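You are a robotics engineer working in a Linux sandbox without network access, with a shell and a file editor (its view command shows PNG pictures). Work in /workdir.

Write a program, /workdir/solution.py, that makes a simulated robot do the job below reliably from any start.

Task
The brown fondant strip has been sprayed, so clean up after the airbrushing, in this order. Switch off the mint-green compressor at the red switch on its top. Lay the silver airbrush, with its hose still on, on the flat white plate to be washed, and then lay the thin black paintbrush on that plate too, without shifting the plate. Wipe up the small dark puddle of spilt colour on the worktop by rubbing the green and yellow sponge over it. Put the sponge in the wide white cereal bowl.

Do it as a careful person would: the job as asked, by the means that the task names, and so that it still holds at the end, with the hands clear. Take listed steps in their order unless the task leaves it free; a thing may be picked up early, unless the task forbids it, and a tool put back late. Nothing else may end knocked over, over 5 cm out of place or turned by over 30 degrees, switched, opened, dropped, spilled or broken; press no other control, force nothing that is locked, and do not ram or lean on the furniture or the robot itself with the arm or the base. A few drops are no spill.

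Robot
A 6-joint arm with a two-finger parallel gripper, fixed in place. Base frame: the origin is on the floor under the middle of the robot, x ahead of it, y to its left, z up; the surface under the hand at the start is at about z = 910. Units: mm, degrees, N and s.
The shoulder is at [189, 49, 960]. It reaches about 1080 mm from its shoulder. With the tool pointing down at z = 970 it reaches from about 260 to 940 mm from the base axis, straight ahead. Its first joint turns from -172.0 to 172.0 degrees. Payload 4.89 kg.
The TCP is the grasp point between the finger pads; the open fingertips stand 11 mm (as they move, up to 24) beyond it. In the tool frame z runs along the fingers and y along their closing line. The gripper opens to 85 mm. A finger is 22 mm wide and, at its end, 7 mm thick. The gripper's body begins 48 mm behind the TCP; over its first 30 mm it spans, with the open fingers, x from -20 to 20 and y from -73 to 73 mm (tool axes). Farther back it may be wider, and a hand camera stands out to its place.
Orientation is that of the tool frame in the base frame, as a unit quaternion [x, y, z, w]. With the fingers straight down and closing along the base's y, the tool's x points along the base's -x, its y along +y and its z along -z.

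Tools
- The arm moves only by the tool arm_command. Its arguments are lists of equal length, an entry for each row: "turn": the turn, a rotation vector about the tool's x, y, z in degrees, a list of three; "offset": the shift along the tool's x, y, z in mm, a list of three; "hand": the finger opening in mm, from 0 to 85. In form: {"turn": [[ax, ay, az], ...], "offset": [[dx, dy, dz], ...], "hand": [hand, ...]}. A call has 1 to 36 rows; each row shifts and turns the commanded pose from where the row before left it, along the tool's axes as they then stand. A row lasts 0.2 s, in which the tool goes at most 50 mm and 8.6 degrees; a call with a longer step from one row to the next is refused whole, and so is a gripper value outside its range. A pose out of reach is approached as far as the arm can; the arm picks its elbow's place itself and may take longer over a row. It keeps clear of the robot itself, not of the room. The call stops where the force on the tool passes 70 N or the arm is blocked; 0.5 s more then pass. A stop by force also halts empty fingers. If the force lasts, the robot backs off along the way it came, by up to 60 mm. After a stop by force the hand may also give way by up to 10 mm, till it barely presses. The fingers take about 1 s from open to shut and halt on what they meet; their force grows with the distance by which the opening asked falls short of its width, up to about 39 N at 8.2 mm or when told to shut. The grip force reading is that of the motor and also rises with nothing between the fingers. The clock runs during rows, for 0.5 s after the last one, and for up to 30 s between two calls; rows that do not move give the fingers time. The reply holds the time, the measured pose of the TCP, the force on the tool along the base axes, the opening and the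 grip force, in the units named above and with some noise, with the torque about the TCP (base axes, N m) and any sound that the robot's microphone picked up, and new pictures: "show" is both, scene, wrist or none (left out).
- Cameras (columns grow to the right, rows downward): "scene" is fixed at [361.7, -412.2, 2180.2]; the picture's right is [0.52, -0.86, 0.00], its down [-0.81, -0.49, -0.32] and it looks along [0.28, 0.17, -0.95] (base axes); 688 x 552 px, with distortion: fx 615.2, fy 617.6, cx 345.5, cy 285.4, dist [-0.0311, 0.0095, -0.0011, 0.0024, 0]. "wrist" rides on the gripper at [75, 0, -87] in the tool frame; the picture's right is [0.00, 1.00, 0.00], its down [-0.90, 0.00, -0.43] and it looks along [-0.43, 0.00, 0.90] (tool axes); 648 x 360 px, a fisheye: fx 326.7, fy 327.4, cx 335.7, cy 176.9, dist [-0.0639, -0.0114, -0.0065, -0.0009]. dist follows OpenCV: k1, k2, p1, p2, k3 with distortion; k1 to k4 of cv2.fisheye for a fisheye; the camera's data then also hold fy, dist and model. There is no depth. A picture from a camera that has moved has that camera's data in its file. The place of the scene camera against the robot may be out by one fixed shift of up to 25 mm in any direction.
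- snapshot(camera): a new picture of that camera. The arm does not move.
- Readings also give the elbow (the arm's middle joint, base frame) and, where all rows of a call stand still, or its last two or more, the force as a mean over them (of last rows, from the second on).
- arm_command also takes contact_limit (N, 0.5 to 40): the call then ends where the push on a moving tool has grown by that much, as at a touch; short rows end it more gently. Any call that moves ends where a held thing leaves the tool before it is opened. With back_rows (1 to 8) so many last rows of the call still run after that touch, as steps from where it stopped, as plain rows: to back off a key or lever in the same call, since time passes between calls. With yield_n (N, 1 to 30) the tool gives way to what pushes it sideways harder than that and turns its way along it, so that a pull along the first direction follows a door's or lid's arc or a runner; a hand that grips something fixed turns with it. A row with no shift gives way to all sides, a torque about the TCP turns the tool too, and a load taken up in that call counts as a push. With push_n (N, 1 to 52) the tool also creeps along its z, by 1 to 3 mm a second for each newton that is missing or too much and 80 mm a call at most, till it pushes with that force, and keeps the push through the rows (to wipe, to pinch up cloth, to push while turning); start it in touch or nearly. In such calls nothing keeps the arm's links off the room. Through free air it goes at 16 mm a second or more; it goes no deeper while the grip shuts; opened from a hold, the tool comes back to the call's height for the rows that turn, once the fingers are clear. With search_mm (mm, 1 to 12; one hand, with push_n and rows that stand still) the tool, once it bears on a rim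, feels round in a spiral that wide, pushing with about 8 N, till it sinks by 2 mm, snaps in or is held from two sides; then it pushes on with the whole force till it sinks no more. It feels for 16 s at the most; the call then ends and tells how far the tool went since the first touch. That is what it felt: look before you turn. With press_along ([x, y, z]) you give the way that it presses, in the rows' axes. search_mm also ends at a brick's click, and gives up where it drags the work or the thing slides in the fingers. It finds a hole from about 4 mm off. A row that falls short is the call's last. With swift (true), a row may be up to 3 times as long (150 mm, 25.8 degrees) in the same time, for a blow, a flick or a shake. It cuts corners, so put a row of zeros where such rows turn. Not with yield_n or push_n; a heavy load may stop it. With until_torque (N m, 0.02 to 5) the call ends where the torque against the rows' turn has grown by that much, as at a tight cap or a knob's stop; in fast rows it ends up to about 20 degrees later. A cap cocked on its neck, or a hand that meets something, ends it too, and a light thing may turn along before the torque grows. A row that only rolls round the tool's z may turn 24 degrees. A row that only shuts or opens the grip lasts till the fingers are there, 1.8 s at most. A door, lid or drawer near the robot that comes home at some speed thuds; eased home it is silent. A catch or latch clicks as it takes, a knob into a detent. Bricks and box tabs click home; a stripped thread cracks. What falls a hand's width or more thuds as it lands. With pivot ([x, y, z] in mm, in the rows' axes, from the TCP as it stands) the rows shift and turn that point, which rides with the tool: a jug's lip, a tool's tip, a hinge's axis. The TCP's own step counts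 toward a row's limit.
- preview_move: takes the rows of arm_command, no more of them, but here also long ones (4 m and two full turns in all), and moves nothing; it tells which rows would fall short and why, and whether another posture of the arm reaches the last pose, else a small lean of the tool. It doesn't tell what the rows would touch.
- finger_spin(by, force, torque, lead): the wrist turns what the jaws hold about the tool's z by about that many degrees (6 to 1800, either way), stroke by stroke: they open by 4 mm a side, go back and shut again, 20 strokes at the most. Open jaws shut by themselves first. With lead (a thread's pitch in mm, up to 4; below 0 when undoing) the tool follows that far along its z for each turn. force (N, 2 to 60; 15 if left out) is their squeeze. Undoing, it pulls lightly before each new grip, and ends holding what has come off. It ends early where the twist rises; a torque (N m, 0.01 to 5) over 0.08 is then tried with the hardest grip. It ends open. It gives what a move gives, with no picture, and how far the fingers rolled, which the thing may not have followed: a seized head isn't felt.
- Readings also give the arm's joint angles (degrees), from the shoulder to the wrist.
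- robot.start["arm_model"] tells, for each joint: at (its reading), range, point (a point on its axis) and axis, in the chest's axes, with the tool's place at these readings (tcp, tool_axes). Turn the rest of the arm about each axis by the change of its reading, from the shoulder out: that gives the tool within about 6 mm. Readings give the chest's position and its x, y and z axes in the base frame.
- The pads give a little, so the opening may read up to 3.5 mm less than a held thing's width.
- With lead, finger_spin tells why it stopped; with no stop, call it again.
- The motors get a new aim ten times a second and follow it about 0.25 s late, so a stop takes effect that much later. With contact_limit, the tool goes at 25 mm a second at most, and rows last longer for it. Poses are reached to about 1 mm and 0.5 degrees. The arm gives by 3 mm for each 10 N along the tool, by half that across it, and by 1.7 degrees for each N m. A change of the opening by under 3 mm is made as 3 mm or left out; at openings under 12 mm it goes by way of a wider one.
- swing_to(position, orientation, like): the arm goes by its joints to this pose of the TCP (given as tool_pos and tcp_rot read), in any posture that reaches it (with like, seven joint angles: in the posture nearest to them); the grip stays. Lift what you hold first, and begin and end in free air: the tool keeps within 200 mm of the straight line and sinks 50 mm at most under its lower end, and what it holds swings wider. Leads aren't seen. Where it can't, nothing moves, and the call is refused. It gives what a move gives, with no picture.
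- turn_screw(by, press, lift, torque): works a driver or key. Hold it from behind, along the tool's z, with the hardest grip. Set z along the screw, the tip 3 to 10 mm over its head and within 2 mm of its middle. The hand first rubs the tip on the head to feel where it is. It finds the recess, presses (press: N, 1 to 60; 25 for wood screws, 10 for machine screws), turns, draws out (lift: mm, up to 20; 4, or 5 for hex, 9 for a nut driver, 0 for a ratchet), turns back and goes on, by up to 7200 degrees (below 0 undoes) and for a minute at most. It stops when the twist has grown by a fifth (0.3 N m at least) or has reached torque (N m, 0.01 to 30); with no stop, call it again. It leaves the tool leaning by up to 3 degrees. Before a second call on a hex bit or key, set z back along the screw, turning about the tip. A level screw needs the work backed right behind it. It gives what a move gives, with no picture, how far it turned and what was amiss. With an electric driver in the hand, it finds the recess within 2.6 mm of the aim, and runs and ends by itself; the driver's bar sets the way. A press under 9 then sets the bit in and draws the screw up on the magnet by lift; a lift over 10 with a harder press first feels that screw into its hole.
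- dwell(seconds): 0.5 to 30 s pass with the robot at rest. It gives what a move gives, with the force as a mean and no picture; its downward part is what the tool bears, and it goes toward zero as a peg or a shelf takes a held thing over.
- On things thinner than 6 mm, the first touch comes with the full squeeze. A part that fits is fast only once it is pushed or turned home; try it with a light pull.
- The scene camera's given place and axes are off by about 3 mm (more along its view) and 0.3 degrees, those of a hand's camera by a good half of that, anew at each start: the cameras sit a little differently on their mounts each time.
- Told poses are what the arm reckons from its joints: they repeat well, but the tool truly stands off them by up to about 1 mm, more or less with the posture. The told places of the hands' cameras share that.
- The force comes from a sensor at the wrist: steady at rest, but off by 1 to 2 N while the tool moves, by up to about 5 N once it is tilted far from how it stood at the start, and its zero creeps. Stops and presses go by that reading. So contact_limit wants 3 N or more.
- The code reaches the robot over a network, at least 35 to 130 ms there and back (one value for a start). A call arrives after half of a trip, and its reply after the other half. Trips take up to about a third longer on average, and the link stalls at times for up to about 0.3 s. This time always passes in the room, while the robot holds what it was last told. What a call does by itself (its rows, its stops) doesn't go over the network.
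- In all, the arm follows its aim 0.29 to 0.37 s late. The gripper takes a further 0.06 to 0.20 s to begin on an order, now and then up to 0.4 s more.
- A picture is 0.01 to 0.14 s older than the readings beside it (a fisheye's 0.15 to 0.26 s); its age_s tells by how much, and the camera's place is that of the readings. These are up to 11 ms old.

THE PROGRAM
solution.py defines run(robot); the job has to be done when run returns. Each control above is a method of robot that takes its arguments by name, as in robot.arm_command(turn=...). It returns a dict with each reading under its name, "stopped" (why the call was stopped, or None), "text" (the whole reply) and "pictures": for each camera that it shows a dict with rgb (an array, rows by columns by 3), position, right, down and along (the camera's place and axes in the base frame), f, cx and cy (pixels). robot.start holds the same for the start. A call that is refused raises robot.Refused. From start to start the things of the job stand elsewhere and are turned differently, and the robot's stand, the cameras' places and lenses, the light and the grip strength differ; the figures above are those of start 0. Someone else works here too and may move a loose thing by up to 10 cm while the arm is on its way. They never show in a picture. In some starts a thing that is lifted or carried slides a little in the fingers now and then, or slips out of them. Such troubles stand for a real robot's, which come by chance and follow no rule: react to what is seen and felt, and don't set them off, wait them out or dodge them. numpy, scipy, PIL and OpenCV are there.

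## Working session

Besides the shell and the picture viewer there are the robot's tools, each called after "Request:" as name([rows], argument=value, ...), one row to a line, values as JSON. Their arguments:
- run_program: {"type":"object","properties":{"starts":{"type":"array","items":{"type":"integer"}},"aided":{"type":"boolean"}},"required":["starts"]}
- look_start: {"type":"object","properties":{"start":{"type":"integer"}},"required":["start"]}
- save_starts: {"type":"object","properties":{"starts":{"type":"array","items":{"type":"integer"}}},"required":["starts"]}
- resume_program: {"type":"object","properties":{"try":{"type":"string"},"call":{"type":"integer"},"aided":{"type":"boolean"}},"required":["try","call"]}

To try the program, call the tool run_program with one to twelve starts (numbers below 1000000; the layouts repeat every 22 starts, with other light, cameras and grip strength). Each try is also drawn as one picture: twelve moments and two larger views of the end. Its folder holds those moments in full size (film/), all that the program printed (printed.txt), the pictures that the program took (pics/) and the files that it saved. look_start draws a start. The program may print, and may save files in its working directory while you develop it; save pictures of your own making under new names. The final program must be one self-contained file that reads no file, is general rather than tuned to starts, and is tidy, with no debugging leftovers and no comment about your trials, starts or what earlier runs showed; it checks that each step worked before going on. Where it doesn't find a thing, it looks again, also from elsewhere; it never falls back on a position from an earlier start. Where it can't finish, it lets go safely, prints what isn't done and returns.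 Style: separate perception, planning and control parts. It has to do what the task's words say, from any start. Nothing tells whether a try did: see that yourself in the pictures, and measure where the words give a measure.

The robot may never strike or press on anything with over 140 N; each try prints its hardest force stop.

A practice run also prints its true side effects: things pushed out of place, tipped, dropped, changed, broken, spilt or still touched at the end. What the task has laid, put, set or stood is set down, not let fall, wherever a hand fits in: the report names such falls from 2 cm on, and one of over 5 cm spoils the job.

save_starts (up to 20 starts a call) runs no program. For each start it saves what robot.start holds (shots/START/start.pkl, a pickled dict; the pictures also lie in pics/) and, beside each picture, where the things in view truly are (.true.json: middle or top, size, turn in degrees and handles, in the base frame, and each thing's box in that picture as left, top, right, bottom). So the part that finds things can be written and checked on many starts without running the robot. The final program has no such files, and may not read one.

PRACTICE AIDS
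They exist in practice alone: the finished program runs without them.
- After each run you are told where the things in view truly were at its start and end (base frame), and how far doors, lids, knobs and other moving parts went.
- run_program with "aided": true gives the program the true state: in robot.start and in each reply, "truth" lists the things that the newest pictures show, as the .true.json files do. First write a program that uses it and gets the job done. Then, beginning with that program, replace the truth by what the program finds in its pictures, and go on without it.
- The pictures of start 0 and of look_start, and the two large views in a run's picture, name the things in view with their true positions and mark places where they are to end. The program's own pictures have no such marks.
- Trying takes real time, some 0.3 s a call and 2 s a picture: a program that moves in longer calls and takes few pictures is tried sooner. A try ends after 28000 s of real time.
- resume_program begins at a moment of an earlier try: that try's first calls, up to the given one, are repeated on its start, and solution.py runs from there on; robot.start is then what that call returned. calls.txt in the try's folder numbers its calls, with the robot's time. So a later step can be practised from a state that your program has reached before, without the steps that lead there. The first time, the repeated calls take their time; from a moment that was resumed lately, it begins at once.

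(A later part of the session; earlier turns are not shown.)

```bash
cd /workdir; cat dev/tail.py; ls runs/016_start19 | head -80; tail -80 runs/016_start19/log.txt | cut -c1-220
```

```text
# ---- development logging (not part of the final program) ----
import pickle as _pk
_log=open('log.txt','w'); _n=[0]
_NAMES={'switch':'compressor switch','plate':'side plate','airbrush':'airbrush','paintbrush':'fine paintbrush','sponge':'sponge','bowl':'small bowl'}
_T={}
def _say(*a): print(*a,file=_log,flush=True)
def _note(r):
    for t in r.get('truth') or []:
        if t['name'] in _NAMES.values():
            c=np.array(t.get('centre',t.get('top'))); o=_T.get(t['name'])
            if o is not None and np.linalg.norm(c-np.array(o.get('centre',o.get('top'))))>2.5: _say('   TRUTH',r['t'],t['name'],c,t.get('yaw'),t.get('tilt'),'tcp',r['tool_pos'])
            _T[t['name']]=t
_find=Scout.find
def _f(self,kind,picture,near=None,reach=170.,**o):
    r=_find(self,kind,picture,near,reach,**o); _n[0]+=1; e=''; t=_T.get(_NAMES.get(kind.name)); _note(self.arm.reading); t=_T.get(_NAMES.get(kind.name))
    if r and t:
        c=np.array(t.get('centre',t.get('top')))[:2]; h=r[0].heading; dh=0
        if kind is AIRBRUSH: c=Thing(c,t['yaw']+12).point(-14,5.5); dh=wrap(h-t['yaw']-14.6,180)
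        if kind is PAINTBRUSH: dh=wrap(h-t['yaw'],180)
        d=r[0].xy-c; e=f'err {d@direction(h):.1f} {d@direction(h+90):.1f} {dh:.1f}'
    _say(f'{self.arm.reading["t"]} #{_n[0]} find',kind.name,'W' if picture.fisheye else 'S',o or '',[(x.xy.round().astype(int).tolist(),round(x.heading),round(float(x.score),2)) for x in r[:3]],e)
    _pk.dump(dict(kind=kind.name,picture=picture.__dict__,near=near,reach=reach,o={k:v for k,v in o.items() if k!='plate'},truth=dict(_T),t=self.arm.reading['t'],res=[x.__dict__ for x in r]),open(f'f{_n[0]:03d}.pkl','wb'))
    return r
Scout.find=_f
_J=[]; _ji=Job.__init__
def _j(self,robot): _ji(self,robot); _J.append(self)
Job.__init__=_j
_minc=[25]
def _cab(r):
    j=_J[0]; sw=j.known.get(SWITCH)
    if sw is None: return
    K=j.planner.kinematics; c=1e9
    for a,b,rad in K.links(K.joints(r)):
        for p in np.linspace(a,b,5):
            x=(p[:2]-sw.xy)@direction(sw.heading); c=min(c,np.hypot(max(-185-x,0),max(1432-p[2],0))-rad)
    if c<_minc[0]: _minc[0]=c; _say('   CABINET',round(c),r['t'],r['tool_pos'])
_follow=Arm.follow
def _fo(self,poses,rest=0,show=None,**o):
    try: return _follow(self,poses,rest,show,**o)
    finally:
        r=self.reading; _note(r); _cab(r); x=[l[:90] for l in r['text'].split('\n') if l.startswith(('heard','out of','stopped'))]
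        if o or x or not poses: _say(r['t'],'cmd',o or '',r['tool_pos'],'lean',round(self.pose.lean),'F',r['ft_force'],'open',r['opening'],r['gripper_force'],[l[:50] for l in x] or '')
Arm.follow=_fo
_td=Arm.touch_down
def _t(self,*a,**k):
    r=_td(self,*a,**k); _say('   touch',None if r is None else round(r,1)); return r
Arm.touch_down=_t
_lg=lamp_glow
def lamp_glow(*a):
    r=_lg(*a); _say('   glow',r); return r
_print=print
def print(*a,**k):
    _print(*a,**k)
    if 'file' not in k: _print('PRINT',*a,file=_log,flush=True)
# ---- fault injection: FAULTS = {kind name: [fractions of the carry at which the fingers open]}
FAULTS = {}
try: FAULTS = __FAULTS__
except NameError: pass
_carry=[None]; _cy=Job.carrying
@contextmanager
def _c(self,kind):
    _carry[0]=kind
    try:
        with _cy(self,kind): yield
    finally: _carry[0]=None
Job.carrying=_c
_mv=Arm.move
def _m(self,*goals,stride=Arm.FAST,show=None):
    k=_carry[0]; todo=FAULTS.get(k.name) if k else None
    if todo and self.held_width and distance(self.pose.position,goals[-1].position)>70:
        f=todo.pop(0)
        if f is not None:
            ps=[p for a,b in zip((self.pose,)+goals,goals) for p in path(a,b,4)]
            if f<0: f=np.random.default_rng().uniform(0.1,0.95)
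            if f>2:
                pl=_J[0].known[PLATE].xy; f+=np.random.default_rng().uniform(-25,25); i=int(np.argmin([abs(distance(p.position,pl)-f) for p in ps]))
            else: i=int(f*(len(ps)-1))
            _mv(self,ps[i],stride=stride); _say('   FAULT',k.name,round(f,2),self.reading['tool_pos'])
            self.set_fingers(FULL_OPENING if k is SPONGE else 22); self.set_fingers(self.opening if k is SPONGE else 4); raise Setback('injected drop')
    return _mv(self,*goals,stride=stride,show=show)
Arm.move=_m
_cg=choose_grip
def choose_grip(*a):
    r=_cg(*a); _say('   grip',r,np.round(a[3],2)[:6].T.tolist()); return r
calls.txt
f001.pkl
f002.pkl
f003.pkl
f004.pkl
f005.pkl
f006.pkl
f007.pkl
f008.pkl
f009.pkl
f010.pkl
f011.pkl
f012.pkl
f013.pkl
f014.pkl
f015.pkl
f016.pkl
f017.pkl
f018.pkl
f019.pkl
f020.pkl
f021.pkl
f022.pkl
f023.pkl
f024.pkl
f025.pkl
f026.pkl
f027.pkl
f028.pkl
f029.pkl
f030.pkl
f031.pkl
f032.pkl
f033.pkl
f034.pkl
f035.pkl
f036.pkl
f037.pkl
f038.pkl
f039.pkl
f040.pkl
f041.pkl
f042.pkl
f043.pkl
f044.pkl
f045.pkl
f046.pkl
f047.pkl
f048.pkl
f049.pkl
f050.pkl
f051.pkl
f052.pkl
f053.pkl
f054.pkl
f055.pkl
f056.pkl
f057.pkl
f058.pkl
f059.pkl
f060.pkl
f061.pkl
f062.pkl
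f063.pkl
f064.pkl
film
film.png
log.txt
pics
printed.txt
solution.py
   grip Grip(along=6, floor=928.6665965293184, may_feel=False) [[0.03999999910593033, 0.0, 0.0, 0.0, 0.0, 0.009999999776482582], [0.0, 0.0, 0.0, 0.0, 0.0, 0.0]]
145.9 #29 find paintbrush W {'rests_on': 910.0} [([807, 160], -155, 0.87), ([807, 160], -156, 0.86), ([799, 158], -158, 0.81)] err -5.9 2.3 1.0
PRINT lay_paintbrush: the paintbrush does not stay in one place
147.4 cmd  [813.1, 163.4, 1041.5] lean 0 F [-0.3, 0.5, 0.2] open 84.8 0.1 
150.5 #30 find paintbrush W {'rests_on': 910.0} [([805, 158], -156, 0.9), ([801, 160], 24, 0.82), ([877, 149], 110, 0.3)] err -2.8 3.4 -0.2
   grip Grip(along=36, floor=910.0, may_feel=True) [[0.0, 0.07999999821186066, 0.05999999865889549, 0.0, 0.0, 0.0], [0.0, 0.0, 0.0, 0.0, 0.0, 0.0]]
153.0 #31 find paintbrush W {'rests_on': 910.0} [([836, 174], 25, 0.78), ([836, 174], 24, 0.73), ([793, 154], -156, 0.73)] err 37.5 -1.7 0.8
   grip Grip(along=6, floor=928.6957503788882, may_feel=False) [[0.029999999329447746, 0.0, 0.0, 0.0, 0.0, 0.0], [0.0, 0.0, 0.0, 0.0, 0.0, 0.0]]
155.4 #32 find paintbrush W {'rests_on': 910.0} [([805, 159], -156, 0.87), ([807, 160], -156, 0.86), ([807, 160], -156, 0.86)] err -3.4 2.5 0.5
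   grip Grip(along=36, floor=910.0, may_feel=True) [[0.0, 0.07999999821186066, 0.03999999910593033, 0.0, 0.0, 0.0], [0.0, 0.0, 0.0, 0.0, 0.0, 0.0]]
157.6 #33 find paintbrush W {'rests_on': 910.0} [([836, 174], 25, 0.84), ([835, 175], 24, 0.8), ([834, 172], 24, 0.73)] err 37.5 -1.7 0.8
   grip Grip(along=6, floor=928.6946510832929, may_feel=False) [[0.029999999329447746, 0.0, 0.0, 0.0, 0.0, 0.0], [0.0, 0.0, 0.0, 0.0, 0.0, 0.0]]
160.0 #34 find paintbrush W {'rests_on': 910.0} [([806, 159], -156, 0.87), ([805, 160], -155, 0.87), ([806, 160], -156, 0.85)] err -4.0 2.5 0.0
   grip Grip(along=36, floor=910.0, may_feel=True) [[0.0, 0.07999999821186066, 0.029999999329447746, 0.0, 0.0, 0.0], [0.0, 0.0, 0.0, 0.0, 0.0, 0.0]]
162.2 #35 find paintbrush W {'rests_on': 910.0} [([836, 174], 25, 0.8), ([798, 158], 26, 0.74), ([834, 175], 23, 0.66)] err 37.1 -2.3 1.0
   grip Grip(along=6, floor=928.768157319718, may_feel=False) [[0.029999999329447746, 0.0, 0.0, 0.0, 0.0, 0.0], [0.0, 0.0, 0.0, 0.0, 0.0, 0.0]]
164.6 #36 find paintbrush W {'rests_on': 910.0} [([807, 160], -155, 0.87), ([805, 159], -156, 0.86), ([811, 161], -154, 0.68)] err -5.1 2.2 0.8
PRINT lay_paintbrush: the paintbrush does not stay in one place
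166.1 cmd  [813.8, 163.6, 1042.2] lean 0 F [-0.1, 0.4, 0.3] open 85.3 0.1 
169.2 #37 find paintbrush W {'rests_on': 910.0} [([810, 161], 24, 0.88), ([803, 162], 24, 0.88), ([871, 164], -69, 0.3)] err 8.1 -2.9 0.0
   grip Grip(along=-42, floor=910.0, may_feel=True) [[0.0, 0.0, 0.0, 0.0, 0.0, 0.0], [0.0, 0.0, 0.0, 0.0, 0.0, 0.0]]
171.8 #38 find paintbrush W {'rests_on': 910.0} [([836, 174], 25, 0.85), ([835, 175], 24, 0.82), ([794, 155], -155, 0.58)] err 37.5 -1.4 0.8
   grip Grip(along=6, floor=928.6221798315031, may_feel=False) [[0.019999999552965164, 0.0, 0.0, 0.0, 0.0, 0.0], [0.0, 0.0, 0.0, 0.0, 0.0, 0.0]]
174.1 #39 find paintbrush W {'rests_on': 910.0} [([806, 160], -156, 0.87), ([806, 159], -156, 0.87), ([806, 160], -156, 0.87)] err -4.1 2.3 0.5
   grip Grip(along=36, floor=910.0, may_feel=True) [[0.0, 0.07000000029802322, 0.03999999910593033, 0.0, 0.0, 0.0], [0.0, 0.0, 0.0, 0.0, 0.0, 0.0]]
176.3 #40 find paintbrush W {'rests_on': 910.0} [([835, 173], 25, 0.83), ([834, 175], 23, 0.77), ([791, 153], -156, 0.74)] err 36.2 -2.0 1.0
   grip Grip(along=6, floor=928.6663283153654, may_feel=False) [[0.029999999329447746, 0.0, 0.0, 0.0, 0.0, 0.0], [0.0, 0.0, 0.0, 0.0, 0.0, 0.0]]
178.9 #41 find paintbrush W {'rests_on': 910.0} [([806, 160], -156, 0.87), ([807, 161], -157, 0.82), ([806, 160], -156, 0.75)] err -4.1 2.1 -0.5
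   grip Grip(along=42, floor=910.0, may_feel=True) [[0.0, 0.07000000029802322, 0.029999999329447746, 0.0, 0.0, 0.0], [0.0, 0.0, 0.0, 0.0, 0.0, 0.0]]
181.1 #42 find paintbrush W {'rests_on': 910.0} [([837, 174], 24, 0.86), ([836, 174], 24, 0.84), ([797, 156], -156, 0.66)] err 38.6 -2.2 0.5
   grip Grip(along=6, floor=928.9795193431444, may_feel=False) [[0.029999999329447746, 0.0, 0.0, 0.0, 0.0, 0.0], [0.0, 0.0, 0.0, 0.0, 0.0, 0.0]]
183.6 #43 find paintbrush W {'rests_on': 910.0} [([807, 160], -156, 0.87), ([807, 160], -156, 0.86), ([807, 160], -156, 0.86)] err -5.0 2.5 0.5
PRINT lay_paintbrush: the paintbrush does not stay in one place
185.1 cmd  [815.4, 164.1, 1042.7] lean 0 F [-0.2, 0.0, 0.3] open 85.3 0.0 
188.2 #44 find paintbrush W {'rests_on': 910.0} [([811, 161], 24, 0.89), ([807, 163], -158, 0.87), ([803, 157], 23, 0.83)] err 9.8 -3.2 -0.2
   grip Grip(along=-42, floor=910.0, may_feel=True) [[0.0, 0.0, 0.0, 0.0, 0.0, 0.0], [0.0, 0.0, 0.0, 0.0, 0.0, 0.0]]
190.7 #45 find paintbrush W {'rests_on': 910.0} [([834, 173], 25, 0.83), ([835, 175], 23, 0.78), ([833, 171], 23, 0.77)] err 35.8 -2.2 1.0
   grip Grip(along=6, floor=928.6835471376991, may_feel=False) [[0.029999999329447746, 0.0, 0.0, 0.0, 0.0, 0.0], [0.0, 0.0, 0.0, 0.0, 0.0, 0.0]]
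193.1 #46 find paintbrush W {'rests_on': 910.0} [([805, 160], -155, 0.87), ([809, 161], -156, 0.86), ([808, 161], -157, 0.85)] err -3.7 2.2 0.8
   grip Grip(along=36, floor=910.0, may_feel=True) [[0.0, 0.07999999821186066, 0.029999999329447746, 0.0, 0.0, 0.0], [0.0, 0.0, 0.0, 0.0, 0.0, 0.0]]
195.3 #47 find paintbrush W {'rests_on': 910.0} [([836, 174], 25, 0.85), ([835, 175], 24, 0.82), ([834, 172], 24, 0.78)] err 37.5 -1.9 0.8
   grip Grip(along=6, floor=928.7701041181589, may_feel=False) [[0.029999999329447746, 0.0, 0.0, 0.0, 0.0, 0.0], [0.0, 0.0, 0.0, 0.0, 0.0, 0.0]]
197.7 #48 find paintbrush W {'rests_on': 910.0} [([805, 159], -155, 0.87), ([806, 159], -156, 0.87), ([806, 160], -156, 0.85)] err -3.7 2.4 0.8
   grip Grip(along=36, floor=910.0, may_feel=True) [[0.0, 0.05999999865889549, 0.029999999329447746, 0.0, 0.0, 0.0], [0.0, 0.0, 0.0, 0.0, 0.0, 0.0]]
200.0 #49 find paintbrush W {'rests_on': 910.0} [([835, 174], 25, 0.84), ([833, 175], 23, 0.81), ([833, 172], 24, 0.78)] err 36.3 -1.5 0.8
   grip Grip(along=6, floor=928.5662400404517, may_feel=False) [[0.029999999329447746, 0.0, 0.0, 0.0, 0.0, 0.0], [0.0, 0.0, 0.0, 0.0, 0.0, 0.0]]
202.3 #50 find paintbrush W {'rests_on': 910.0} [([805, 159], -155, 0.88), ([805, 159], -157, 0.82), ([805, 159], -156, 0.79)] err -3.7 2.3 0.8
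PRINT lay_paintbrush: the paintbrush does not stay in one place
203.8 cmd  [812.4, 164.5, 1041.1] lean 0 F [0.7, -0.5, 1.0] open 85.3 0.1 
206.9 #51 find paintbrush W {'rests_on': 910.0} [([803, 158], -156, 0.9), ([804, 158], 23, 0.86), ([877, 147], 109, 0.31)] err -1.1 3.1 -0.2
   grip Grip(along=36, floor=910.0, may_feel=True) [[0.0, 0.07000000029802322, 0.03999999910593033, 0.0, 0.0, 0.0], [0.0, 0.0, 0.0, 0.0, 0.0, 0.0]]
209.5 #52 find paintbrush W {'rests_on': 910.0} [([835, 175], 25, 0.85), ([836, 174], 25, 0.82), ([799, 157], 24, 0.69)] err 36.8 -1.0 1.2
   grip Grip(along=6, floor=928.2966423984285, may_feel=False) [[0.019999999552965164, 0.0, 0.0, 0.0, 0.0, 0.0], [0.0, 0.0, 0.0, 0.0, 0.0, 0.0]]
211.9 #53 find paintbrush W {'rests_on': 910.0} [([807, 160], -155, 0.87), ([806, 160], -156, 0.86), ([800, 157], -157, 0.68)] err -5.1 2.2 0.8
   grip Grip(along=42, floor=910.0, may_feel=True) [[0.0, 0.07999999821186066, 0.05000000074505806, 0.0, 0.0, 0.0], [0.0, 0.0, 0.0, 0.0, 0.0, 0.0]]
214.1 #54 find paintbrush W {'rests_on': 910.0} [([836, 174], 25, 0.86), ([836, 175], 24, 0.85), ([835, 174], 24, 0.7)] err 37.5 -1.9 0.8
   grip Grip(along=6, floor=928.7526006053777, may_feel=False) [[0.019999999552965164, 0.0, 0.0, 0.0, 0.0, 0.0], [0.0, 0.0, 0.0, 0.0, 0.0, 0.0]]
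216.3 #55 find paintbrush W {'rests_on': 910.0} [([807, 160], -155, 0.87), ([807, 160], -156, 0.87), ([806, 160], -156, 0.85)] err -5.3 2.5 0.8
   grip Grip(along=36, floor=910.0, may_feel=True) [[0.0, 0.10000000149011612, 0.05999999865889549, 0.0, 0.0, 0.0], [0.0, 0.0, 0.0, 0.0, 0.0, 0.0]]
218.6 #56 find paintbrush W {'rests_on': 910.0} [([835, 174], 25, 0.85), ([834, 175], 23, 0.8), ([833, 172], 24, 0.78)] err 36.7 -1.7 1.0
   grip Grip(along=6, floor=928.5789244355393, may_feel=False) [[0.029999999329447746, 0.0, 0.0, 0.0, 0.0, 0.009999999776482582], [0.0, 0.0, 0.0, 0.0, 0.0, 0.0]]
220.9 #57 find paintbrush W {'rests_on': 910.0} [([805, 159], -156, 0.87), ([812, 162], -156, 0.87), ([812, 162], -156, 0.86)] err -3.2 2.5 0.5
PRINT lay_paintbrush: the paintbrush does not stay in one place
222.5 cmd  [813.0, 164.3, 1040.8] lean 0 F [0.4, -0.1, 0.7] open 85.3 0.0 
225.6 #58 find paintbrush W {'rests_on': 910.0} [([807, 159], -156, 0.9), ([805, 159], -156, 0.88), ([804, 158], 23, 0.87)] err -4.7 3.0 -0.2
   grip Grip(along=36, floor=910.0, may_feel=True) [[0.0, 0.05000000074505806, 0.05000000074505806, 0.0, 0.0, 0.0], [0.0, 0.0, 0.0, 0.0, 0.0, 0.0]]
228.2 #59 find paintbrush W {'rests_on': 910.0} [([835, 174], 24, 0.83), ([834, 174], 23, 0.8), ([833, 172], 24, 0.78)] err 36.5 -1.2 0.2
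   grip Grip(along=6, floor=928.664007630292, may_feel=False) [[0.029999999329447746, 0.0, 0.0, 0.0, 0.0, 0.0], [0.0, 0.0, 0.0, 0.0, 0.0, 0.0]]
230.5 #60 find paintbrush W {'rests_on': 910.0} [([806, 159], -156, 0.87), ([805, 159], -156, 0.86), ([805, 160], -157, 0.84)] err -4.1 2.4 0.5
   grip Grip(along=36, floor=910.0, may_feel=True) [[0.0, 0.07000000029802322, 0.029999999329447746, 0.0, 0.0, 0.0], [0.0, 0.0, 0.0, 0.0, 0.0, 0.0]]
232.7 #61 find paintbrush W {'rests_on': 910.0} [([835, 173], 25, 0.84), ([834, 174], 24, 0.81), ([834, 172], 24, 0.78)] err 36.7 -2.4 0.8
   grip Grip(along=6, floor=928.8604777116158, may_feel=False) [[0.03999999910593033, 0.0, 0.0, 0.0, 0.0, 0.0], [0.0, 0.0, 0.0, 0.0, 0.0, 0.0]]
235.0 #62 find paintbrush W {'rests_on': 910.0} [([805, 159], -156, 0.87), ([805, 159], -156, 0.87), ([805, 160], -156, 0.86)] err -3.3 2.4 0.0
   grip Grip(along=36, floor=910.0, may_feel=True) [[0.0, 0.05000000074505806, 0.019999999552965164, 0.0, 0.0, 0.0], [0.0, 0.0, 0.0, 0.0, 0.0, 0.0]]
237.3 #63 find paintbrush W {'rests_on': 910.0} [([835, 174], 25, 0.85), ([835, 175], 23, 0.81), ([799, 157], 23, 0.77)] err 36.7 -1.7 0.8
   grip Grip(along=6, floor=928.6651329911429, may_feel=False) [[0.029999999329447746, 0.0, 0.0, 0.0, 0.0, 0.0], [0.0, 0.0, 0.0, 0.0, 0.0, 0.0]]
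239.6 #64 find paintbrush W {'rests_on': 910.0} [([804, 159], -156, 0.87), ([805, 160], -155, 0.86), ([807, 160], 24, 0.68)] err -2.4 2.3 -0.2
PRINT lay_paintbrush: the paintbrush does not stay in one place
241.1 cmd  [813.3, 164.1, 1041.2] lean 0 F [0.3, 0.2, -0.2] open 84.8 0.1 
PRINT Not done: lay the paintbrush on the plate; wipe up the puddle; put the sponge in the bowl
```

```bash
cd /workdir; cat dev/pk.py; grep -n "FAULT\|TRUTH" runs/016_start19/log.txt | cut -c1-200; python3 dev/pk.py view/a.png 2 1.3 runs/016_start19/f030.pkl runs/016_start19/f031.pkl runs/016_start19/f032.pkl runs/016_start19/f037.pkl
```

```text
import sys,pickle,cv2,numpy as np
# usage: pk.py out cols scale pkl...  -> montage of pictures with hidden parts tinted and finds marked
sys.path.insert(0,'/workdir')
src=''.join(open(f'/workdir/src/{f}').read() for f in ('0_head.py','1_perc.py','2_plan.py'))
import types
S=types.ModuleType('S'); sys.modules['S']=S; exec(src,S.__dict__)
def load(f):
    d=pickle.load(open(f,'rb')); p=S.Picture.__new__(S.Picture); p.__dict__.update(d['picture']); d['p']=p; return d
if __name__=='__main__':
    out,cols,sc=sys.argv[1],int(sys.argv[2]),float(sys.argv[3]); ims=[]
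    for f in sys.argv[4:]:
        d=load(f); p=d['p']; im=p.rgb[...,::-1].copy()
        cs,_=cv2.findContours(255-p.clear,cv2.RETR_LIST,cv2.CHAIN_APPROX_SIMPLE); cv2.drawContours(im,cs,-1,(255,0,255),1)
        z={'switch':998,'plate':930,'bowl':978,'sponge':939}.get(d['kind'],914)
        for r in d['res'][:3]:
            q=p.project(np.array([np.r_[r['xy'],z]]))[0]; cv2.circle(im,tuple(q.astype(int).tolist()),3,(0,255,255),1); cv2.putText(im,'%.2f'%r['score'],tuple((q+6).astype(int).tolist()),0,.4,(0,255,255),1)
        if d['near'] is not None:
            q=p.project(np.array([np.r_[d['near'],z]]))[0]; cv2.drawMarker(im,tuple(q.astype(int).tolist()),(0,0,255),0,6,1)
        cv2.putText(im,f.split('runs/')[-1]+' '+d['kind'],(5,14),0,.45,(255,255,255),1)
        ims.append(cv2.resize(im,None,fx=sc,fy=sc,interpolation=cv2.INTER_CUBIC if sc>1 else cv2.INTER_AREA))
    H=max(i.shape[0] for i in ims); W=max(i.shape[1] for i in ims); rows=-(-len(ims)//cols); M=np.zeros((H*rows,W*cols,3),np.uint8)
    for k,i in enumerate(ims): M[k//cols*H:k//cols*H+i.shape[0],k%cols*W:k%cols*W+i.shape[1]]=i
    cv2.imwrite(out,M)
21:   TRUTH 49.4 airbrush [1036.  127.  988.] -36.0 87 tcp [1048.1, 130.7, 1008.4]
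22:   TRUTH 52.8 airbrush [869. 214. 984.] 12.0 88 tcp [873.9, 225.9, 1006.7]
23:   FAULT airbrush 89.03 [873.9, 225.9, 1006.7]
24:   TRUTH 54.3 airbrush [870. 224. 934.] 10.0 95 tcp [873.5, 226.6, 1006.6]
26:   TRUTH 55.6 airbrush [868. 229. 934.] 10.0 94 tcp [873.5, 226.6, 1006.6]
29:   TRUTH 57.4 airbrush [867. 235. 933.] 8.0 94 tcp [873.5, 226.6, 1006.6]
31:   TRUTH 58.9 airbrush [865. 240. 933.] 7.0 93 tcp [873.2, 226.6, 1110.0]
32:   TRUTH 61.9 airbrush [864. 244. 932.] 6.0 91 tcp [799.9, 275.7, 1124.8]
42:   TRUTH 79.3 airbrush [839. 227. 967.] 2.0 84 tcp [864.0, 246.2, 1010.2]
43:   TRUTH 81.9 airbrush [827. 254. 965.] 24.0 83 tcp [842.7, 281.3, 1008.2]
45:   TRUTH 90.1 airbrush [821. 249. 926.] 27.0 88 tcp [843.4, 280.7, 949.5]
46:   TRUTH 90.1 side plate [795. 271. 920.] 19.0 0 tcp [843.4, 280.7, 949.5]
60:   TRUTH 119.3 fine paintbrush [835. -89. 959.] -10.0 0 tcp [837.3, -90.0, 980.0]
61:   TRUTH 123.3 fine paintbrush [795. 174. 958.] 26.0 0 tcp [797.1, 174.7, 978.5]
62:   FAULT paintbrush 96.38 [797.1, 174.7, 978.5]
63:   TRUTH 124.8 fine paintbrush [801. 160. 929.] 24.0 126 tcp [797.2, 174.6, 978.5]
```

View /workdir/view/a.png

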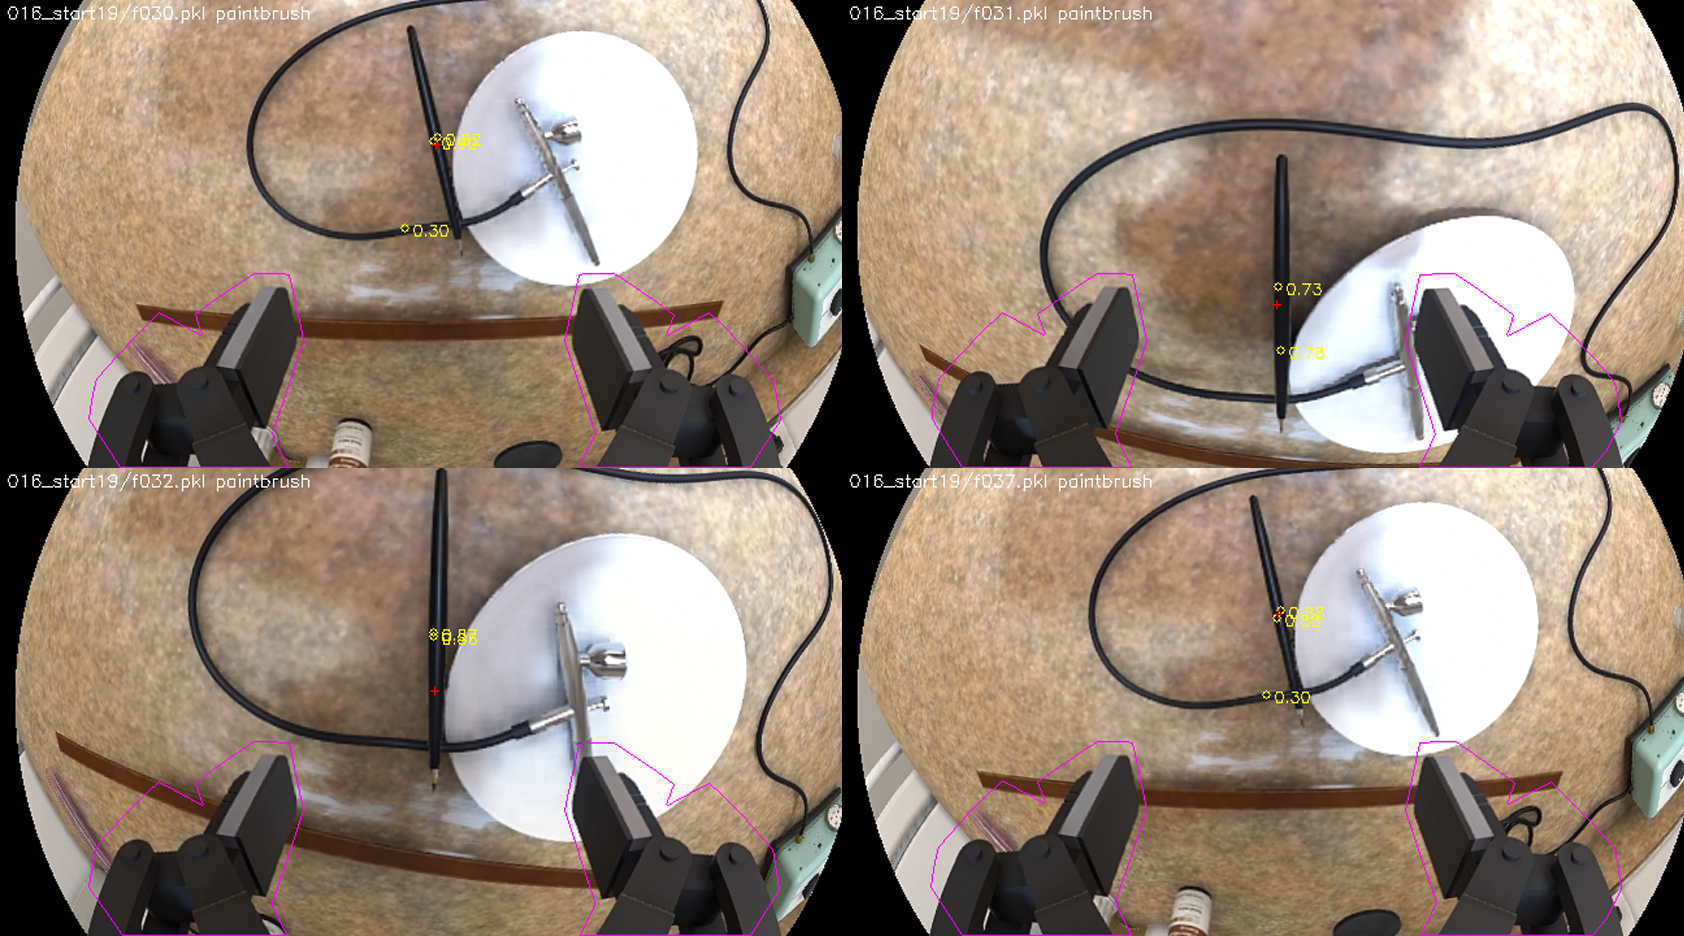

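```bash
cd /workdir; grep -n -B8 -A12 "without a hold" runs/016_start16/log.txt | cut -c1-200; for s in 16 20; do echo == $s; grep -n -B12 "TRUTH.*plate" runs/016_start$s/log.txt | cut -c1-190; done
```

```text
89-170.9 #33 find sponge S  [([368, 24], 87, 0.92), ([368, 24], 87, 0.46)] err 2.7 -5.9 0.0
90-170.9 #34 find sponge W  [([361, 21], 86, 0.9), ([361, 21], 86, 0.45)] err -1.2 1.3 0.0
91-173.6 #35 find sponge W {'rests_on': 910.0} [([361, 21], 85, 0.87), ([361, 21], 85, 0.44)] err -0.6 0.6 0.0
92-177.9 #36 find sponge W {'rests_on': 910.0} [([362, 21], 85, 0.85), ([362, 21], 85, 0.42)] err -0.9 0.4 0.0
93-180.9 #37 find sponge W {'rests_on': 910.0} [([361, 21], 85, 0.83), ([361, 21], 85, 0.42)] err -1.0 0.4 0.0
94-183.8 cmd {'contact_limit': 6.0} [361.8, 20.8, 943.0] lean 0 F [-0.1, 1.0, 0.3] open 84.7 0.0 
95-   touch -0.0
96-186.0 cmd  [361.7, 20.8, 943.8] lean 0 F [0.9, 1.0, 2.1] open 54.3 1.3 
97:PRINT wipe: the fingers closed to 54.3 mm without a hold
98-187.4 cmd  [361.9, 20.8, 942.7] lean 0 F [1.1, 0.1, -0.1] open 85.1 0.0 
99-193.7 #38 find sponge W {'rests_on': 910.0} [([362, 22], 85, 0.88), ([362, 22], 85, 0.44)] err -0.3 0.2 0.0
100-198.0 #39 find sponge W {'rests_on': 910.0} [([361, 21], 85, 0.85), ([361, 21], 85, 0.42)] err -0.7 0.8 0.0
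101-201.0 #40 find sponge W {'rests_on': 910.0} [([361, 21], 85, 0.82), ([361, 21], 85, 0.41)] err -1.1 0.8 0.0
102-203.9 cmd {'contact_limit': 6.0} [361.6, 21.0, 942.5] lean 0 F [-0.2, 0.4, -0.5] open 84.7 0.0 
103-   touch -0.5
104-206.3 cmd  [362.0, 21.0, 944.4] lean 0 F [0.4, 0.6, 3.7] open 47.3 6.3 
105-   TRUTH 208.5 sponge [393. -66. 964.] None None tcp [393.1, -67.6, 986.3]
106-   FAULT sponge 0.38 [393.1, -67.6, 986.3]
107-   TRUTH 210.2 sponge [393. -67. 926.] None None tcp [393.1, -67.6, 986.3]
108-210.2 cmd  [393.1, -67.6, 986.3] lean 0 F [0.5, 0.7, 0.1] open 85.1 0.1 
109-211.2 cmd  [393.1, -67.6, 986.3] lean 0 F [0.6, 0.5, 0.0] open 85.1 0.0 
== 16
32-   grip Grip(along=41, floor=930.0, may_feel=False) [[0.0, 0.0, 0.0, 0.0, 0.0, 0.0], [0.15000000596046448, 0.12999999523162842, 0.14000000059604645, 0.15000000596046448, 0.129999995231628
33-63.0 #15 find airbrush W {'rests_on': 927.2141772151899} [([832, -369], -33, 0.56), ([846, -379], 146, 0.43), ([735, -479], -97, 0.34)] err 2.9 3.4 1.2
34-   grip Grip(along=41, floor=930.0, may_feel=False) [[0.0, 0.009999999776482582, 0.0, 0.0, 0.0, 0.0], [0.14000000059604645, 0.14000000059604645, 0.15000000596046448, 0.11999999731779099, 
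35-67.4 #16 find airbrush W {'rests_on': 927.2454241288939} [([834, -369], -36, 0.55), ([833, -373], -28, 0.51), ([871, -394], -38, 0.36)] err 4.0 4.4 -1.1
36-71.1 cmd {'contact_limit': 4.5} [865.3, -390.8, 957.9] lean 20 F [1.2, -0.9, -0.5] open 27.9 0.1 
37-   touch 0.2
38-72.7 cmd  [865.3, -390.9, 958.2] lean 20 F [1.0, -1.4, 0.5] open 10.3 25.7 
39-   TRUTH 75.6 airbrush [ 803. -369.  986.] -48.0 90 tcp [832.2, -375.9, 1009.7]
40-   TRUTH 77.4 airbrush [ 831. -325.  985.] -33.0 90 tcp [860.9, -324.0, 1008.3]
41-77.4 #17 find plate W  [([846, -290], 0, 0.53)] err 0.8 -0.4 0.0
42-   TRUTH 78.5 airbrush [ 832. -324.  978.] -33.0 85 tcp [861.2, -323.5, 1007.6]
43-   TRUTH 86.2 airbrush [ 831. -324.  926.] -33.0 88 tcp [862.2, -323.9, 946.9]
44:   TRUTH 86.2 side plate [ 838. -290.  920.] 50.0 0 tcp [862.2, -323.9, 946.9]
== 20
13-27.4 #9 find plate W  [([759, -384], 0, 0.85)] err 1.1 1.0 0.0
14-30.4 #10 find airbrush W {'rests_on': 910.0} [([848, -659], -68, 0.8), ([836, -661], -52, 0.41), ([874, -703], 122, 0.38)] err 3.3 6.1 -1.3
15-   grip Grip(along=23, floor=910.0, may_feel=True) [[0.0, 0.0, 0.0, 0.019999999552965164, 0.05000000074505806, 0.05000000074505806], [0.0, 0.0, 0.0, 0.0, 0.0, 0.0]]
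16-34.2 #11 find airbrush W {'rests_on': 910.0} [([848, -663], -66, 0.79), ([848, -662], -66, 0.79), ([842, -650], 115, 0.46)] err 7.4 4.8 0.2
17-   grip Grip(along=23, floor=910.0, may_feel=True) [[0.0, 0.0, 0.0, 0.03999999910593033, 0.11999999731779099, 0.15000000596046448], [0.0, 0.0, 0.0, 0.0, 0.0, 0.0]]
18-38.8 #12 find airbrush W {'rests_on': 910.0} [([848, -664], -66, 0.64), ([846, -658], -66, 0.59), ([877, -709], 122, 0.43)] err 8.1 4.0 -0.1
19-43.3 cmd {'contact_limit': 4.5} [854.4, -675.5, 934.7] lean 48 F [-3.3, 0.3, 0.5] open 28.1 0.5 ['stopped in row 15: the force on the tool changed b']
20-   touch 1.1
21-46.1 cmd  [854.0, -675.4, 935.8] lean 48 F [-3.4, 0.1, -0.1] open 10.4 39.2 
22-47.3 cmd  [854.0, -675.4, 935.8] lean 48 F [-3.4, 0.1, -0.5] open 10.4 20.1 
23-   TRUTH 50.5 airbrush [ 821. -643.  988.] -81.0 87 tcp [834.2, -645.7, 1007.0]
24-   TRUTH 53.5 airbrush [ 776. -498.  974.] -43.0 80 tcp [784.4, -490.6, 1007.4]
25:   TRUTH 53.5 side plate [ 759. -370.  920.] -35.0 0 tcp [784.4, -490.6, 1007.4]
--
36-   grip Grip(along=23, floor=910.0, may_feel=True) [[0.0, 0.0, 0.0, 0.0, 0.0, 0.0], [0.0, 0.0, 0.0, 0.029999999329447746, 0.15000000596046448, 0.3199999928474426]]
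37-72.5 #16 find airbrush W {'rests_on': 910.0} [([787, -492], -20, 0.53), ([795, -493], -127, 0.44), ([781, -541], -155, 0.38)] err 10.5 4.3 -0.1
38-76.8 cmd {'contact_limit': 4.5} [806.6, -499.8, 936.7] lean 20 F [-0.2, 0.1, 0.9] open 28.1 0.0 ['stopped in row 15: the force on the tool changed b']
39-   touch 1.2
40-79.8 cmd  [806.4, -499.9, 937.5] lean 20 F [-0.9, 0.1, 0.8] open 10.9 39.1 
41-81.0 cmd  [806.4, -499.9, 937.5] lean 20 F [-1.3, 0.1, 0.9] open 10.9 20.2 
42-   TRUTH 84.3 airbrush [ 752. -496.  997.] -35.0 75 tcp [771.9, -492.7, 1008.8]
43-   TRUTH 87.1 airbrush [ 748. -403.  990.] -15.0 57 tcp [766.8, -395.7, 1008.5]
44-87.1 #17 find plate W  [([760, -369], 0, 0.51)] err 1.5 1.4 0.0
45-   TRUTH 94.4 airbrush [ 748. -403.  941.] -15.0 59 tcp [766.5, -394.6, 960.3]
46-94.4 cmd {'contact_limit': 4.0} [766.5, -394.6, 960.3] lean 20 F [-0.7, 0.8, 0.8] open 10.4 19.1 ['stopped in row 27: the force on the tool changed b']
47-   TRUTH 98.0 airbrush [ 748. -405.  929.] -17.0 77 tcp [766.3, -396.3, 943.4]
48:   TRUTH 98.0 side plate [ 757. -376.  920.] -35.0 0 tcp [766.3, -396.3, 943.4]
```

```bash
cd /workdir; sed -n 18,56p runs/016_start20/log.txt | cut -c1-200; echo; sed -n 14,50p runs/016_start16/log.txt | cut -c1-200; ls runs/016_start20/film
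```

```text
38.8 #12 find airbrush W {'rests_on': 910.0} [([848, -664], -66, 0.64), ([846, -658], -66, 0.59), ([877, -709], 122, 0.43)] err 8.1 4.0 -0.1
43.3 cmd {'contact_limit': 4.5} [854.4, -675.5, 934.7] lean 48 F [-3.3, 0.3, 0.5] open 28.1 0.5 ['stopped in row 15: the force on the tool changed b']
   touch 1.1
46.1 cmd  [854.0, -675.4, 935.8] lean 48 F [-3.4, 0.1, -0.1] open 10.4 39.2 
47.3 cmd  [854.0, -675.4, 935.8] lean 48 F [-3.4, 0.1, -0.5] open 10.4 20.1 
   TRUTH 50.5 airbrush [ 821. -643.  988.] -81.0 87 tcp [834.2, -645.7, 1007.0]
   TRUTH 53.5 airbrush [ 776. -498.  974.] -43.0 80 tcp [784.4, -490.6, 1007.4]
   TRUTH 53.5 side plate [ 759. -370.  920.] -35.0 0 tcp [784.4, -490.6, 1007.4]
   FAULT airbrush 109.8 [784.4, -490.6, 1007.4]
   TRUTH 54.9 airbrush [ 786. -503.  925.] -35.0 75 tcp [784.4, -490.6, 1007.5]
54.9 cmd  [784.4, -490.6, 1007.5] lean 48 F [-1.8, 0.6, 0.0] open 22.1 0.0 
56.5 cmd  [784.4, -490.6, 1007.5] lean 48 F [-2.2, 1.0, 0.1] open 3.6 0.1 
PRINT lay_airbrush: injected drop
58.1 cmd  [784.4, -490.6, 1007.4] lean 48 F [-1.7, 0.7, 0.5] open 27.6 0.1 
62.9 #13 find plate W  [([760, -369], 0, 0.85)] err 0.7 1.4 0.0
65.0 #14 find airbrush W {'rests_on': 925.853164556962} [([781, -490], -20, 0.58), ([768, -486], 159, 0.36), ([978, -384], 74, 0.34)] err 4.6 4.5 -0.1
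   grip Grip(along=23, floor=910.0, may_feel=True) [[0.0, 0.0, 0.0, 0.0, 0.0, 0.0], [0.0, 0.0, 0.0, 0.0, 0.05000000074505806, 0.1599999964237213]]
67.9 #15 find airbrush W {'rests_on': 910.0} [([788, -492], -21, 0.52), ([774, -487], 158, 0.44), ([717, -579], -141, 0.35)] err 11.7 4.8 -0.3
   grip Grip(along=23, floor=910.0, may_feel=True) [[0.0, 0.0, 0.0, 0.0, 0.0, 0.0], [0.0, 0.0, 0.0, 0.029999999329447746, 0.15000000596046448, 0.3199999928474426]]
72.5 #16 find airbrush W {'rests_on': 910.0} [([787, -492], -20, 0.53), ([795, -493], -127, 0.44), ([781, -541], -155, 0.38)] err 10.5 4.3 -0.1
76.8 cmd {'contact_limit': 4.5} [806.6, -499.8, 936.7] lean 20 F [-0.2, 0.1, 0.9] open 28.1 0.0 ['stopped in row 15: the force on the tool changed b']
   touch 1.2
79.8 cmd  [806.4, -499.9, 937.5] lean 20 F [-0.9, 0.1, 0.8] open 10.9 39.1 
81.0 cmd  [806.4, -499.9, 937.5] lean 20 F [-1.3, 0.1, 0.9] open 10.9 20.2 
   TRUTH 84.3 airbrush [ 752. -496.  997.] -35.0 75 tcp [771.9, -492.7, 1008.8]
   TRUTH 87.1 airbrush [ 748. -403.  990.] -15.0 57 tcp [766.8, -395.7, 1008.5]
87.1 #17 find plate W  [([760, -369], 0, 0.51)] err 1.5 1.4 0.0
   TRUTH 94.4 airbrush [ 748. -403.  941.] -15.0 59 tcp [766.5, -394.6, 960.3]
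94.4 cmd {'contact_limit': 4.0} [766.5, -394.6, 960.3] lean 20 F [-0.7, 0.8, 0.8] open 10.4 19.1 ['stopped in row 27: the force on the tool changed b']
   TRUTH 98.0 airbrush [ 748. -405.  929.] -17.0 77 tcp [766.3, -396.3, 943.4]
   TRUTH 98.0 side plate [ 757. -376.  920.] -35.0 0 tcp [766.3, -396.3, 943.4]
98.0 cmd {'contact_limit': 8.0} [766.3, -396.3, 943.4] lean 20 F [-0.4, 1.3, 1.1] open 10.9 19.6 ['stopped in row 14: the force on the tool changed b']
   touch -1.8
   TRUTH 99.6 airbrush [ 748. -405.  925.] -16.0 89 tcp [766.8, -397.3, 943.1]
99.6 cmd  [766.8, -397.3, 943.1] lean 20 F [-1.2, 0.2, 0.0] open 23.7 0.1 
106.8 #18 find plate W  [([758, -375], 0, 0.9)] err 0.6 1.5 0.0
106.8 #19 find airbrush W {'rests_on': 923.8000000000001} [([738, -393], -2, 0.6), ([736, -478], 88, 0.42), ([736, -395], -88, 0.4)] err 3.4 5.5 -0.3
112.2 #20 find paintbrush W {'rests_on': 910.0} [([441, -553], -69, 1.0), ([441, -553], -70, 0.99), ([442, -553], -70, 0.93)] err -0.1 0.5 0.8
   grip Grip(along=0, floor=910.0, may_feel=True) [[0.0, 0.0, 0.0, 0.0, 0.0, 0.0], [0.0, 0.0, 0.0, 0.0, 0.0, 0.0]]

29.2 #10 find airbrush W {'rests_on': 910.0} [([846, -559], -67, 0.73), ([846, -556], -154, 0.4), ([812, -384], -108, 0.37)] err 3.0 3.8 -0.6
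   grip Grip(along=23, floor=910.0, may_feel=True) [[0.0, 0.0, 0.0, 0.029999999329447746, 0.05999999865889549, 0.07000000029802322], [0.0, 0.0, 0.0, 0.0, 0.0, 0.0]]
33.0 #11 find airbrush W {'rests_on': 910.0} [([846, -560], -67, 0.81), ([846, -559], -68, 0.8), ([863, -601], 114, 0.41)] err 3.6 3.2 -0.6
   grip Grip(along=23, floor=910.0, may_feel=True) [[0.0, 0.0, 0.0, 0.029999999329447746, 0.09000000357627869, 0.11999999731779099], [0.0, 0.0, 0.0, 0.0, 0.0, 0.0]]
37.4 #12 find airbrush W {'rests_on': 910.0} [([847, -562], -64, 0.77), ([847, -562], -64, 0.77), ([836, -568], 94, 0.44)] err 6.1 3.3 2.2
41.6 cmd {'contact_limit': 4.5} [853.0, -578.0, 936.3] lean 26 F [0.8, 0.1, 2.1] open 28.4 0.1 ['stopped in row 15: the force on the tool changed b']
   touch 0.7
44.3 cmd  [853.0, -578.2, 937.5] lean 26 F [1.3, -1.1, 1.6] open 10.3 26.1 
   TRUTH 47.3 airbrush [ 821. -543.  987.] -82.0 87 tcp [833.6, -548.7, 1008.4]
   TRUTH 50.1 airbrush [ 827. -389.  983.] -47.0 82 tcp [841.0, -386.1, 1008.7]
   FAULT airbrush 96.16 [841.0, -386.1, 1008.7]
   TRUTH 51.6 airbrush [ 836. -383.  935.] -49.0 95 tcp [839.7, -386.0, 1008.8]
51.6 cmd  [839.7, -386.0, 1008.8] lean 26 F [0.3, -2.1, -0.1] open 22.0 0.1 
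53.0 cmd  [839.7, -385.9, 1008.8] lean 26 F [0.2, -1.9, 0.1] open 4.0 0.1 
PRINT lay_airbrush: injected drop
54.5 cmd  [839.7, -385.9, 1008.8] lean 26 F [-0.1, -2.1, 0.0] open 27.9 0.1 
58.3 #13 find plate W  [([844, -290], 0, 0.89)] err -0.5 -0.5 0.0
60.2 #14 find airbrush W {'rests_on': 931.6232003864901} [([832, -369], -34, 0.5), ([843, -379], 145, 0.4), ([869, -394], -37, 0.36)] err 2.1 3.3 0.7
   grip Grip(along=41, floor=930.0, may_feel=False) [[0.0, 0.0, 0.0, 0.0, 0.0, 0.0], [0.15000000596046448, 0.12999999523162842, 0.14000000059604645, 0.15000000596046448, 0.12999999523162842, 0.0500000
63.0 #15 find airbrush W {'rests_on': 927.2141772151899} [([832, -369], -33, 0.56), ([846, -379], 146, 0.43), ([735, -479], -97, 0.34)] err 2.9 3.4 1.2
   grip Grip(along=41, floor=930.0, may_feel=False) [[0.0, 0.009999999776482582, 0.0, 0.0, 0.0, 0.0], [0.14000000059604645, 0.14000000059604645, 0.15000000596046448, 0.11999999731779099, 0.03999999910
67.4 #16 find airbrush W {'rests_on': 927.2454241288939} [([834, -369], -36, 0.55), ([833, -373], -28, 0.51), ([871, -394], -38, 0.36)] err 4.0 4.4 -1.1
71.1 cmd {'contact_limit': 4.5} [865.3, -390.8, 957.9] lean 20 F [1.2, -0.9, -0.5] open 27.9 0.1 
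   touch 0.2
72.7 cmd  [865.3, -390.9, 958.2] lean 20 F [1.0, -1.4, 0.5] open 10.3 25.7 
   TRUTH 75.6 airbrush [ 803. -369.  986.] -48.0 90 tcp [832.2, -375.9, 1009.7]
   TRUTH 77.4 airbrush [ 831. -325.  985.] -33.0 90 tcp [860.9, -324.0, 1008.3]
77.4 #17 find plate W  [([846, -290], 0, 0.53)] err 0.8 -0.4 0.0
   TRUTH 78.5 airbrush [ 832. -324.  978.] -33.0 85 tcp [861.2, -323.5, 1007.6]
   TRUTH 86.2 airbrush [ 831. -324.  926.] -33.0 88 tcp [862.2, -323.9, 946.9]
   TRUTH 86.2 side plate [ 838. -290.  920.] 50.0 0 tcp [862.2, -323.9, 946.9]
86.2 cmd {'contact_limit': 4.0} [862.2, -323.9, 946.9] lean 20 F [0.5, -1.0, 0.3] open 10.3 25.5 ['stopped in row 36: the force on the tool changed b']
   touch 1.7
87.4 cmd  [863.1, -324.4, 947.0] lean 20 F [1.0, -1.1, -0.6] open 23.5 0.0 
93.5 #18 find plate W  [([838, -291], 0, 0.84)] err -0.5 -0.5 0.0
93.5 #19 find airbrush W {'rests_on': 924.4000000000001} [([824, -312], -18, 0.72), ([822, -313], -104, 0.42), ([799, -390], 72, 0.39)] err 2.0 3.1 0.4
99.0 #20 find paintbrush W {'rests_on': 910.0} [([509, -595], 116, 1.06), ([509, -595], 116, 1.06), ([510, -594], 116, 1.02)] err -0.2 1.3 -0.2
00_0s.png
01_20s.png
02_34s.png
03_56s.png
04_77s.png
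05_100s.png
06_115s.png
07_136s.png
08_165s.png
09_197s.png
10_219s.png
11_261s.png
```

```bash
cd /workdir; python3 dev/pk.py view/a.png 2 1.2 runs/016_start20/f009.pkl runs/016_start20/f010.pkl runs/016_start20/f013.pkl runs/016_start20/f017.pkl runs/016_start16/f017.pkl runs/016_start16/f018.pkl
```

```text
(no output)
```

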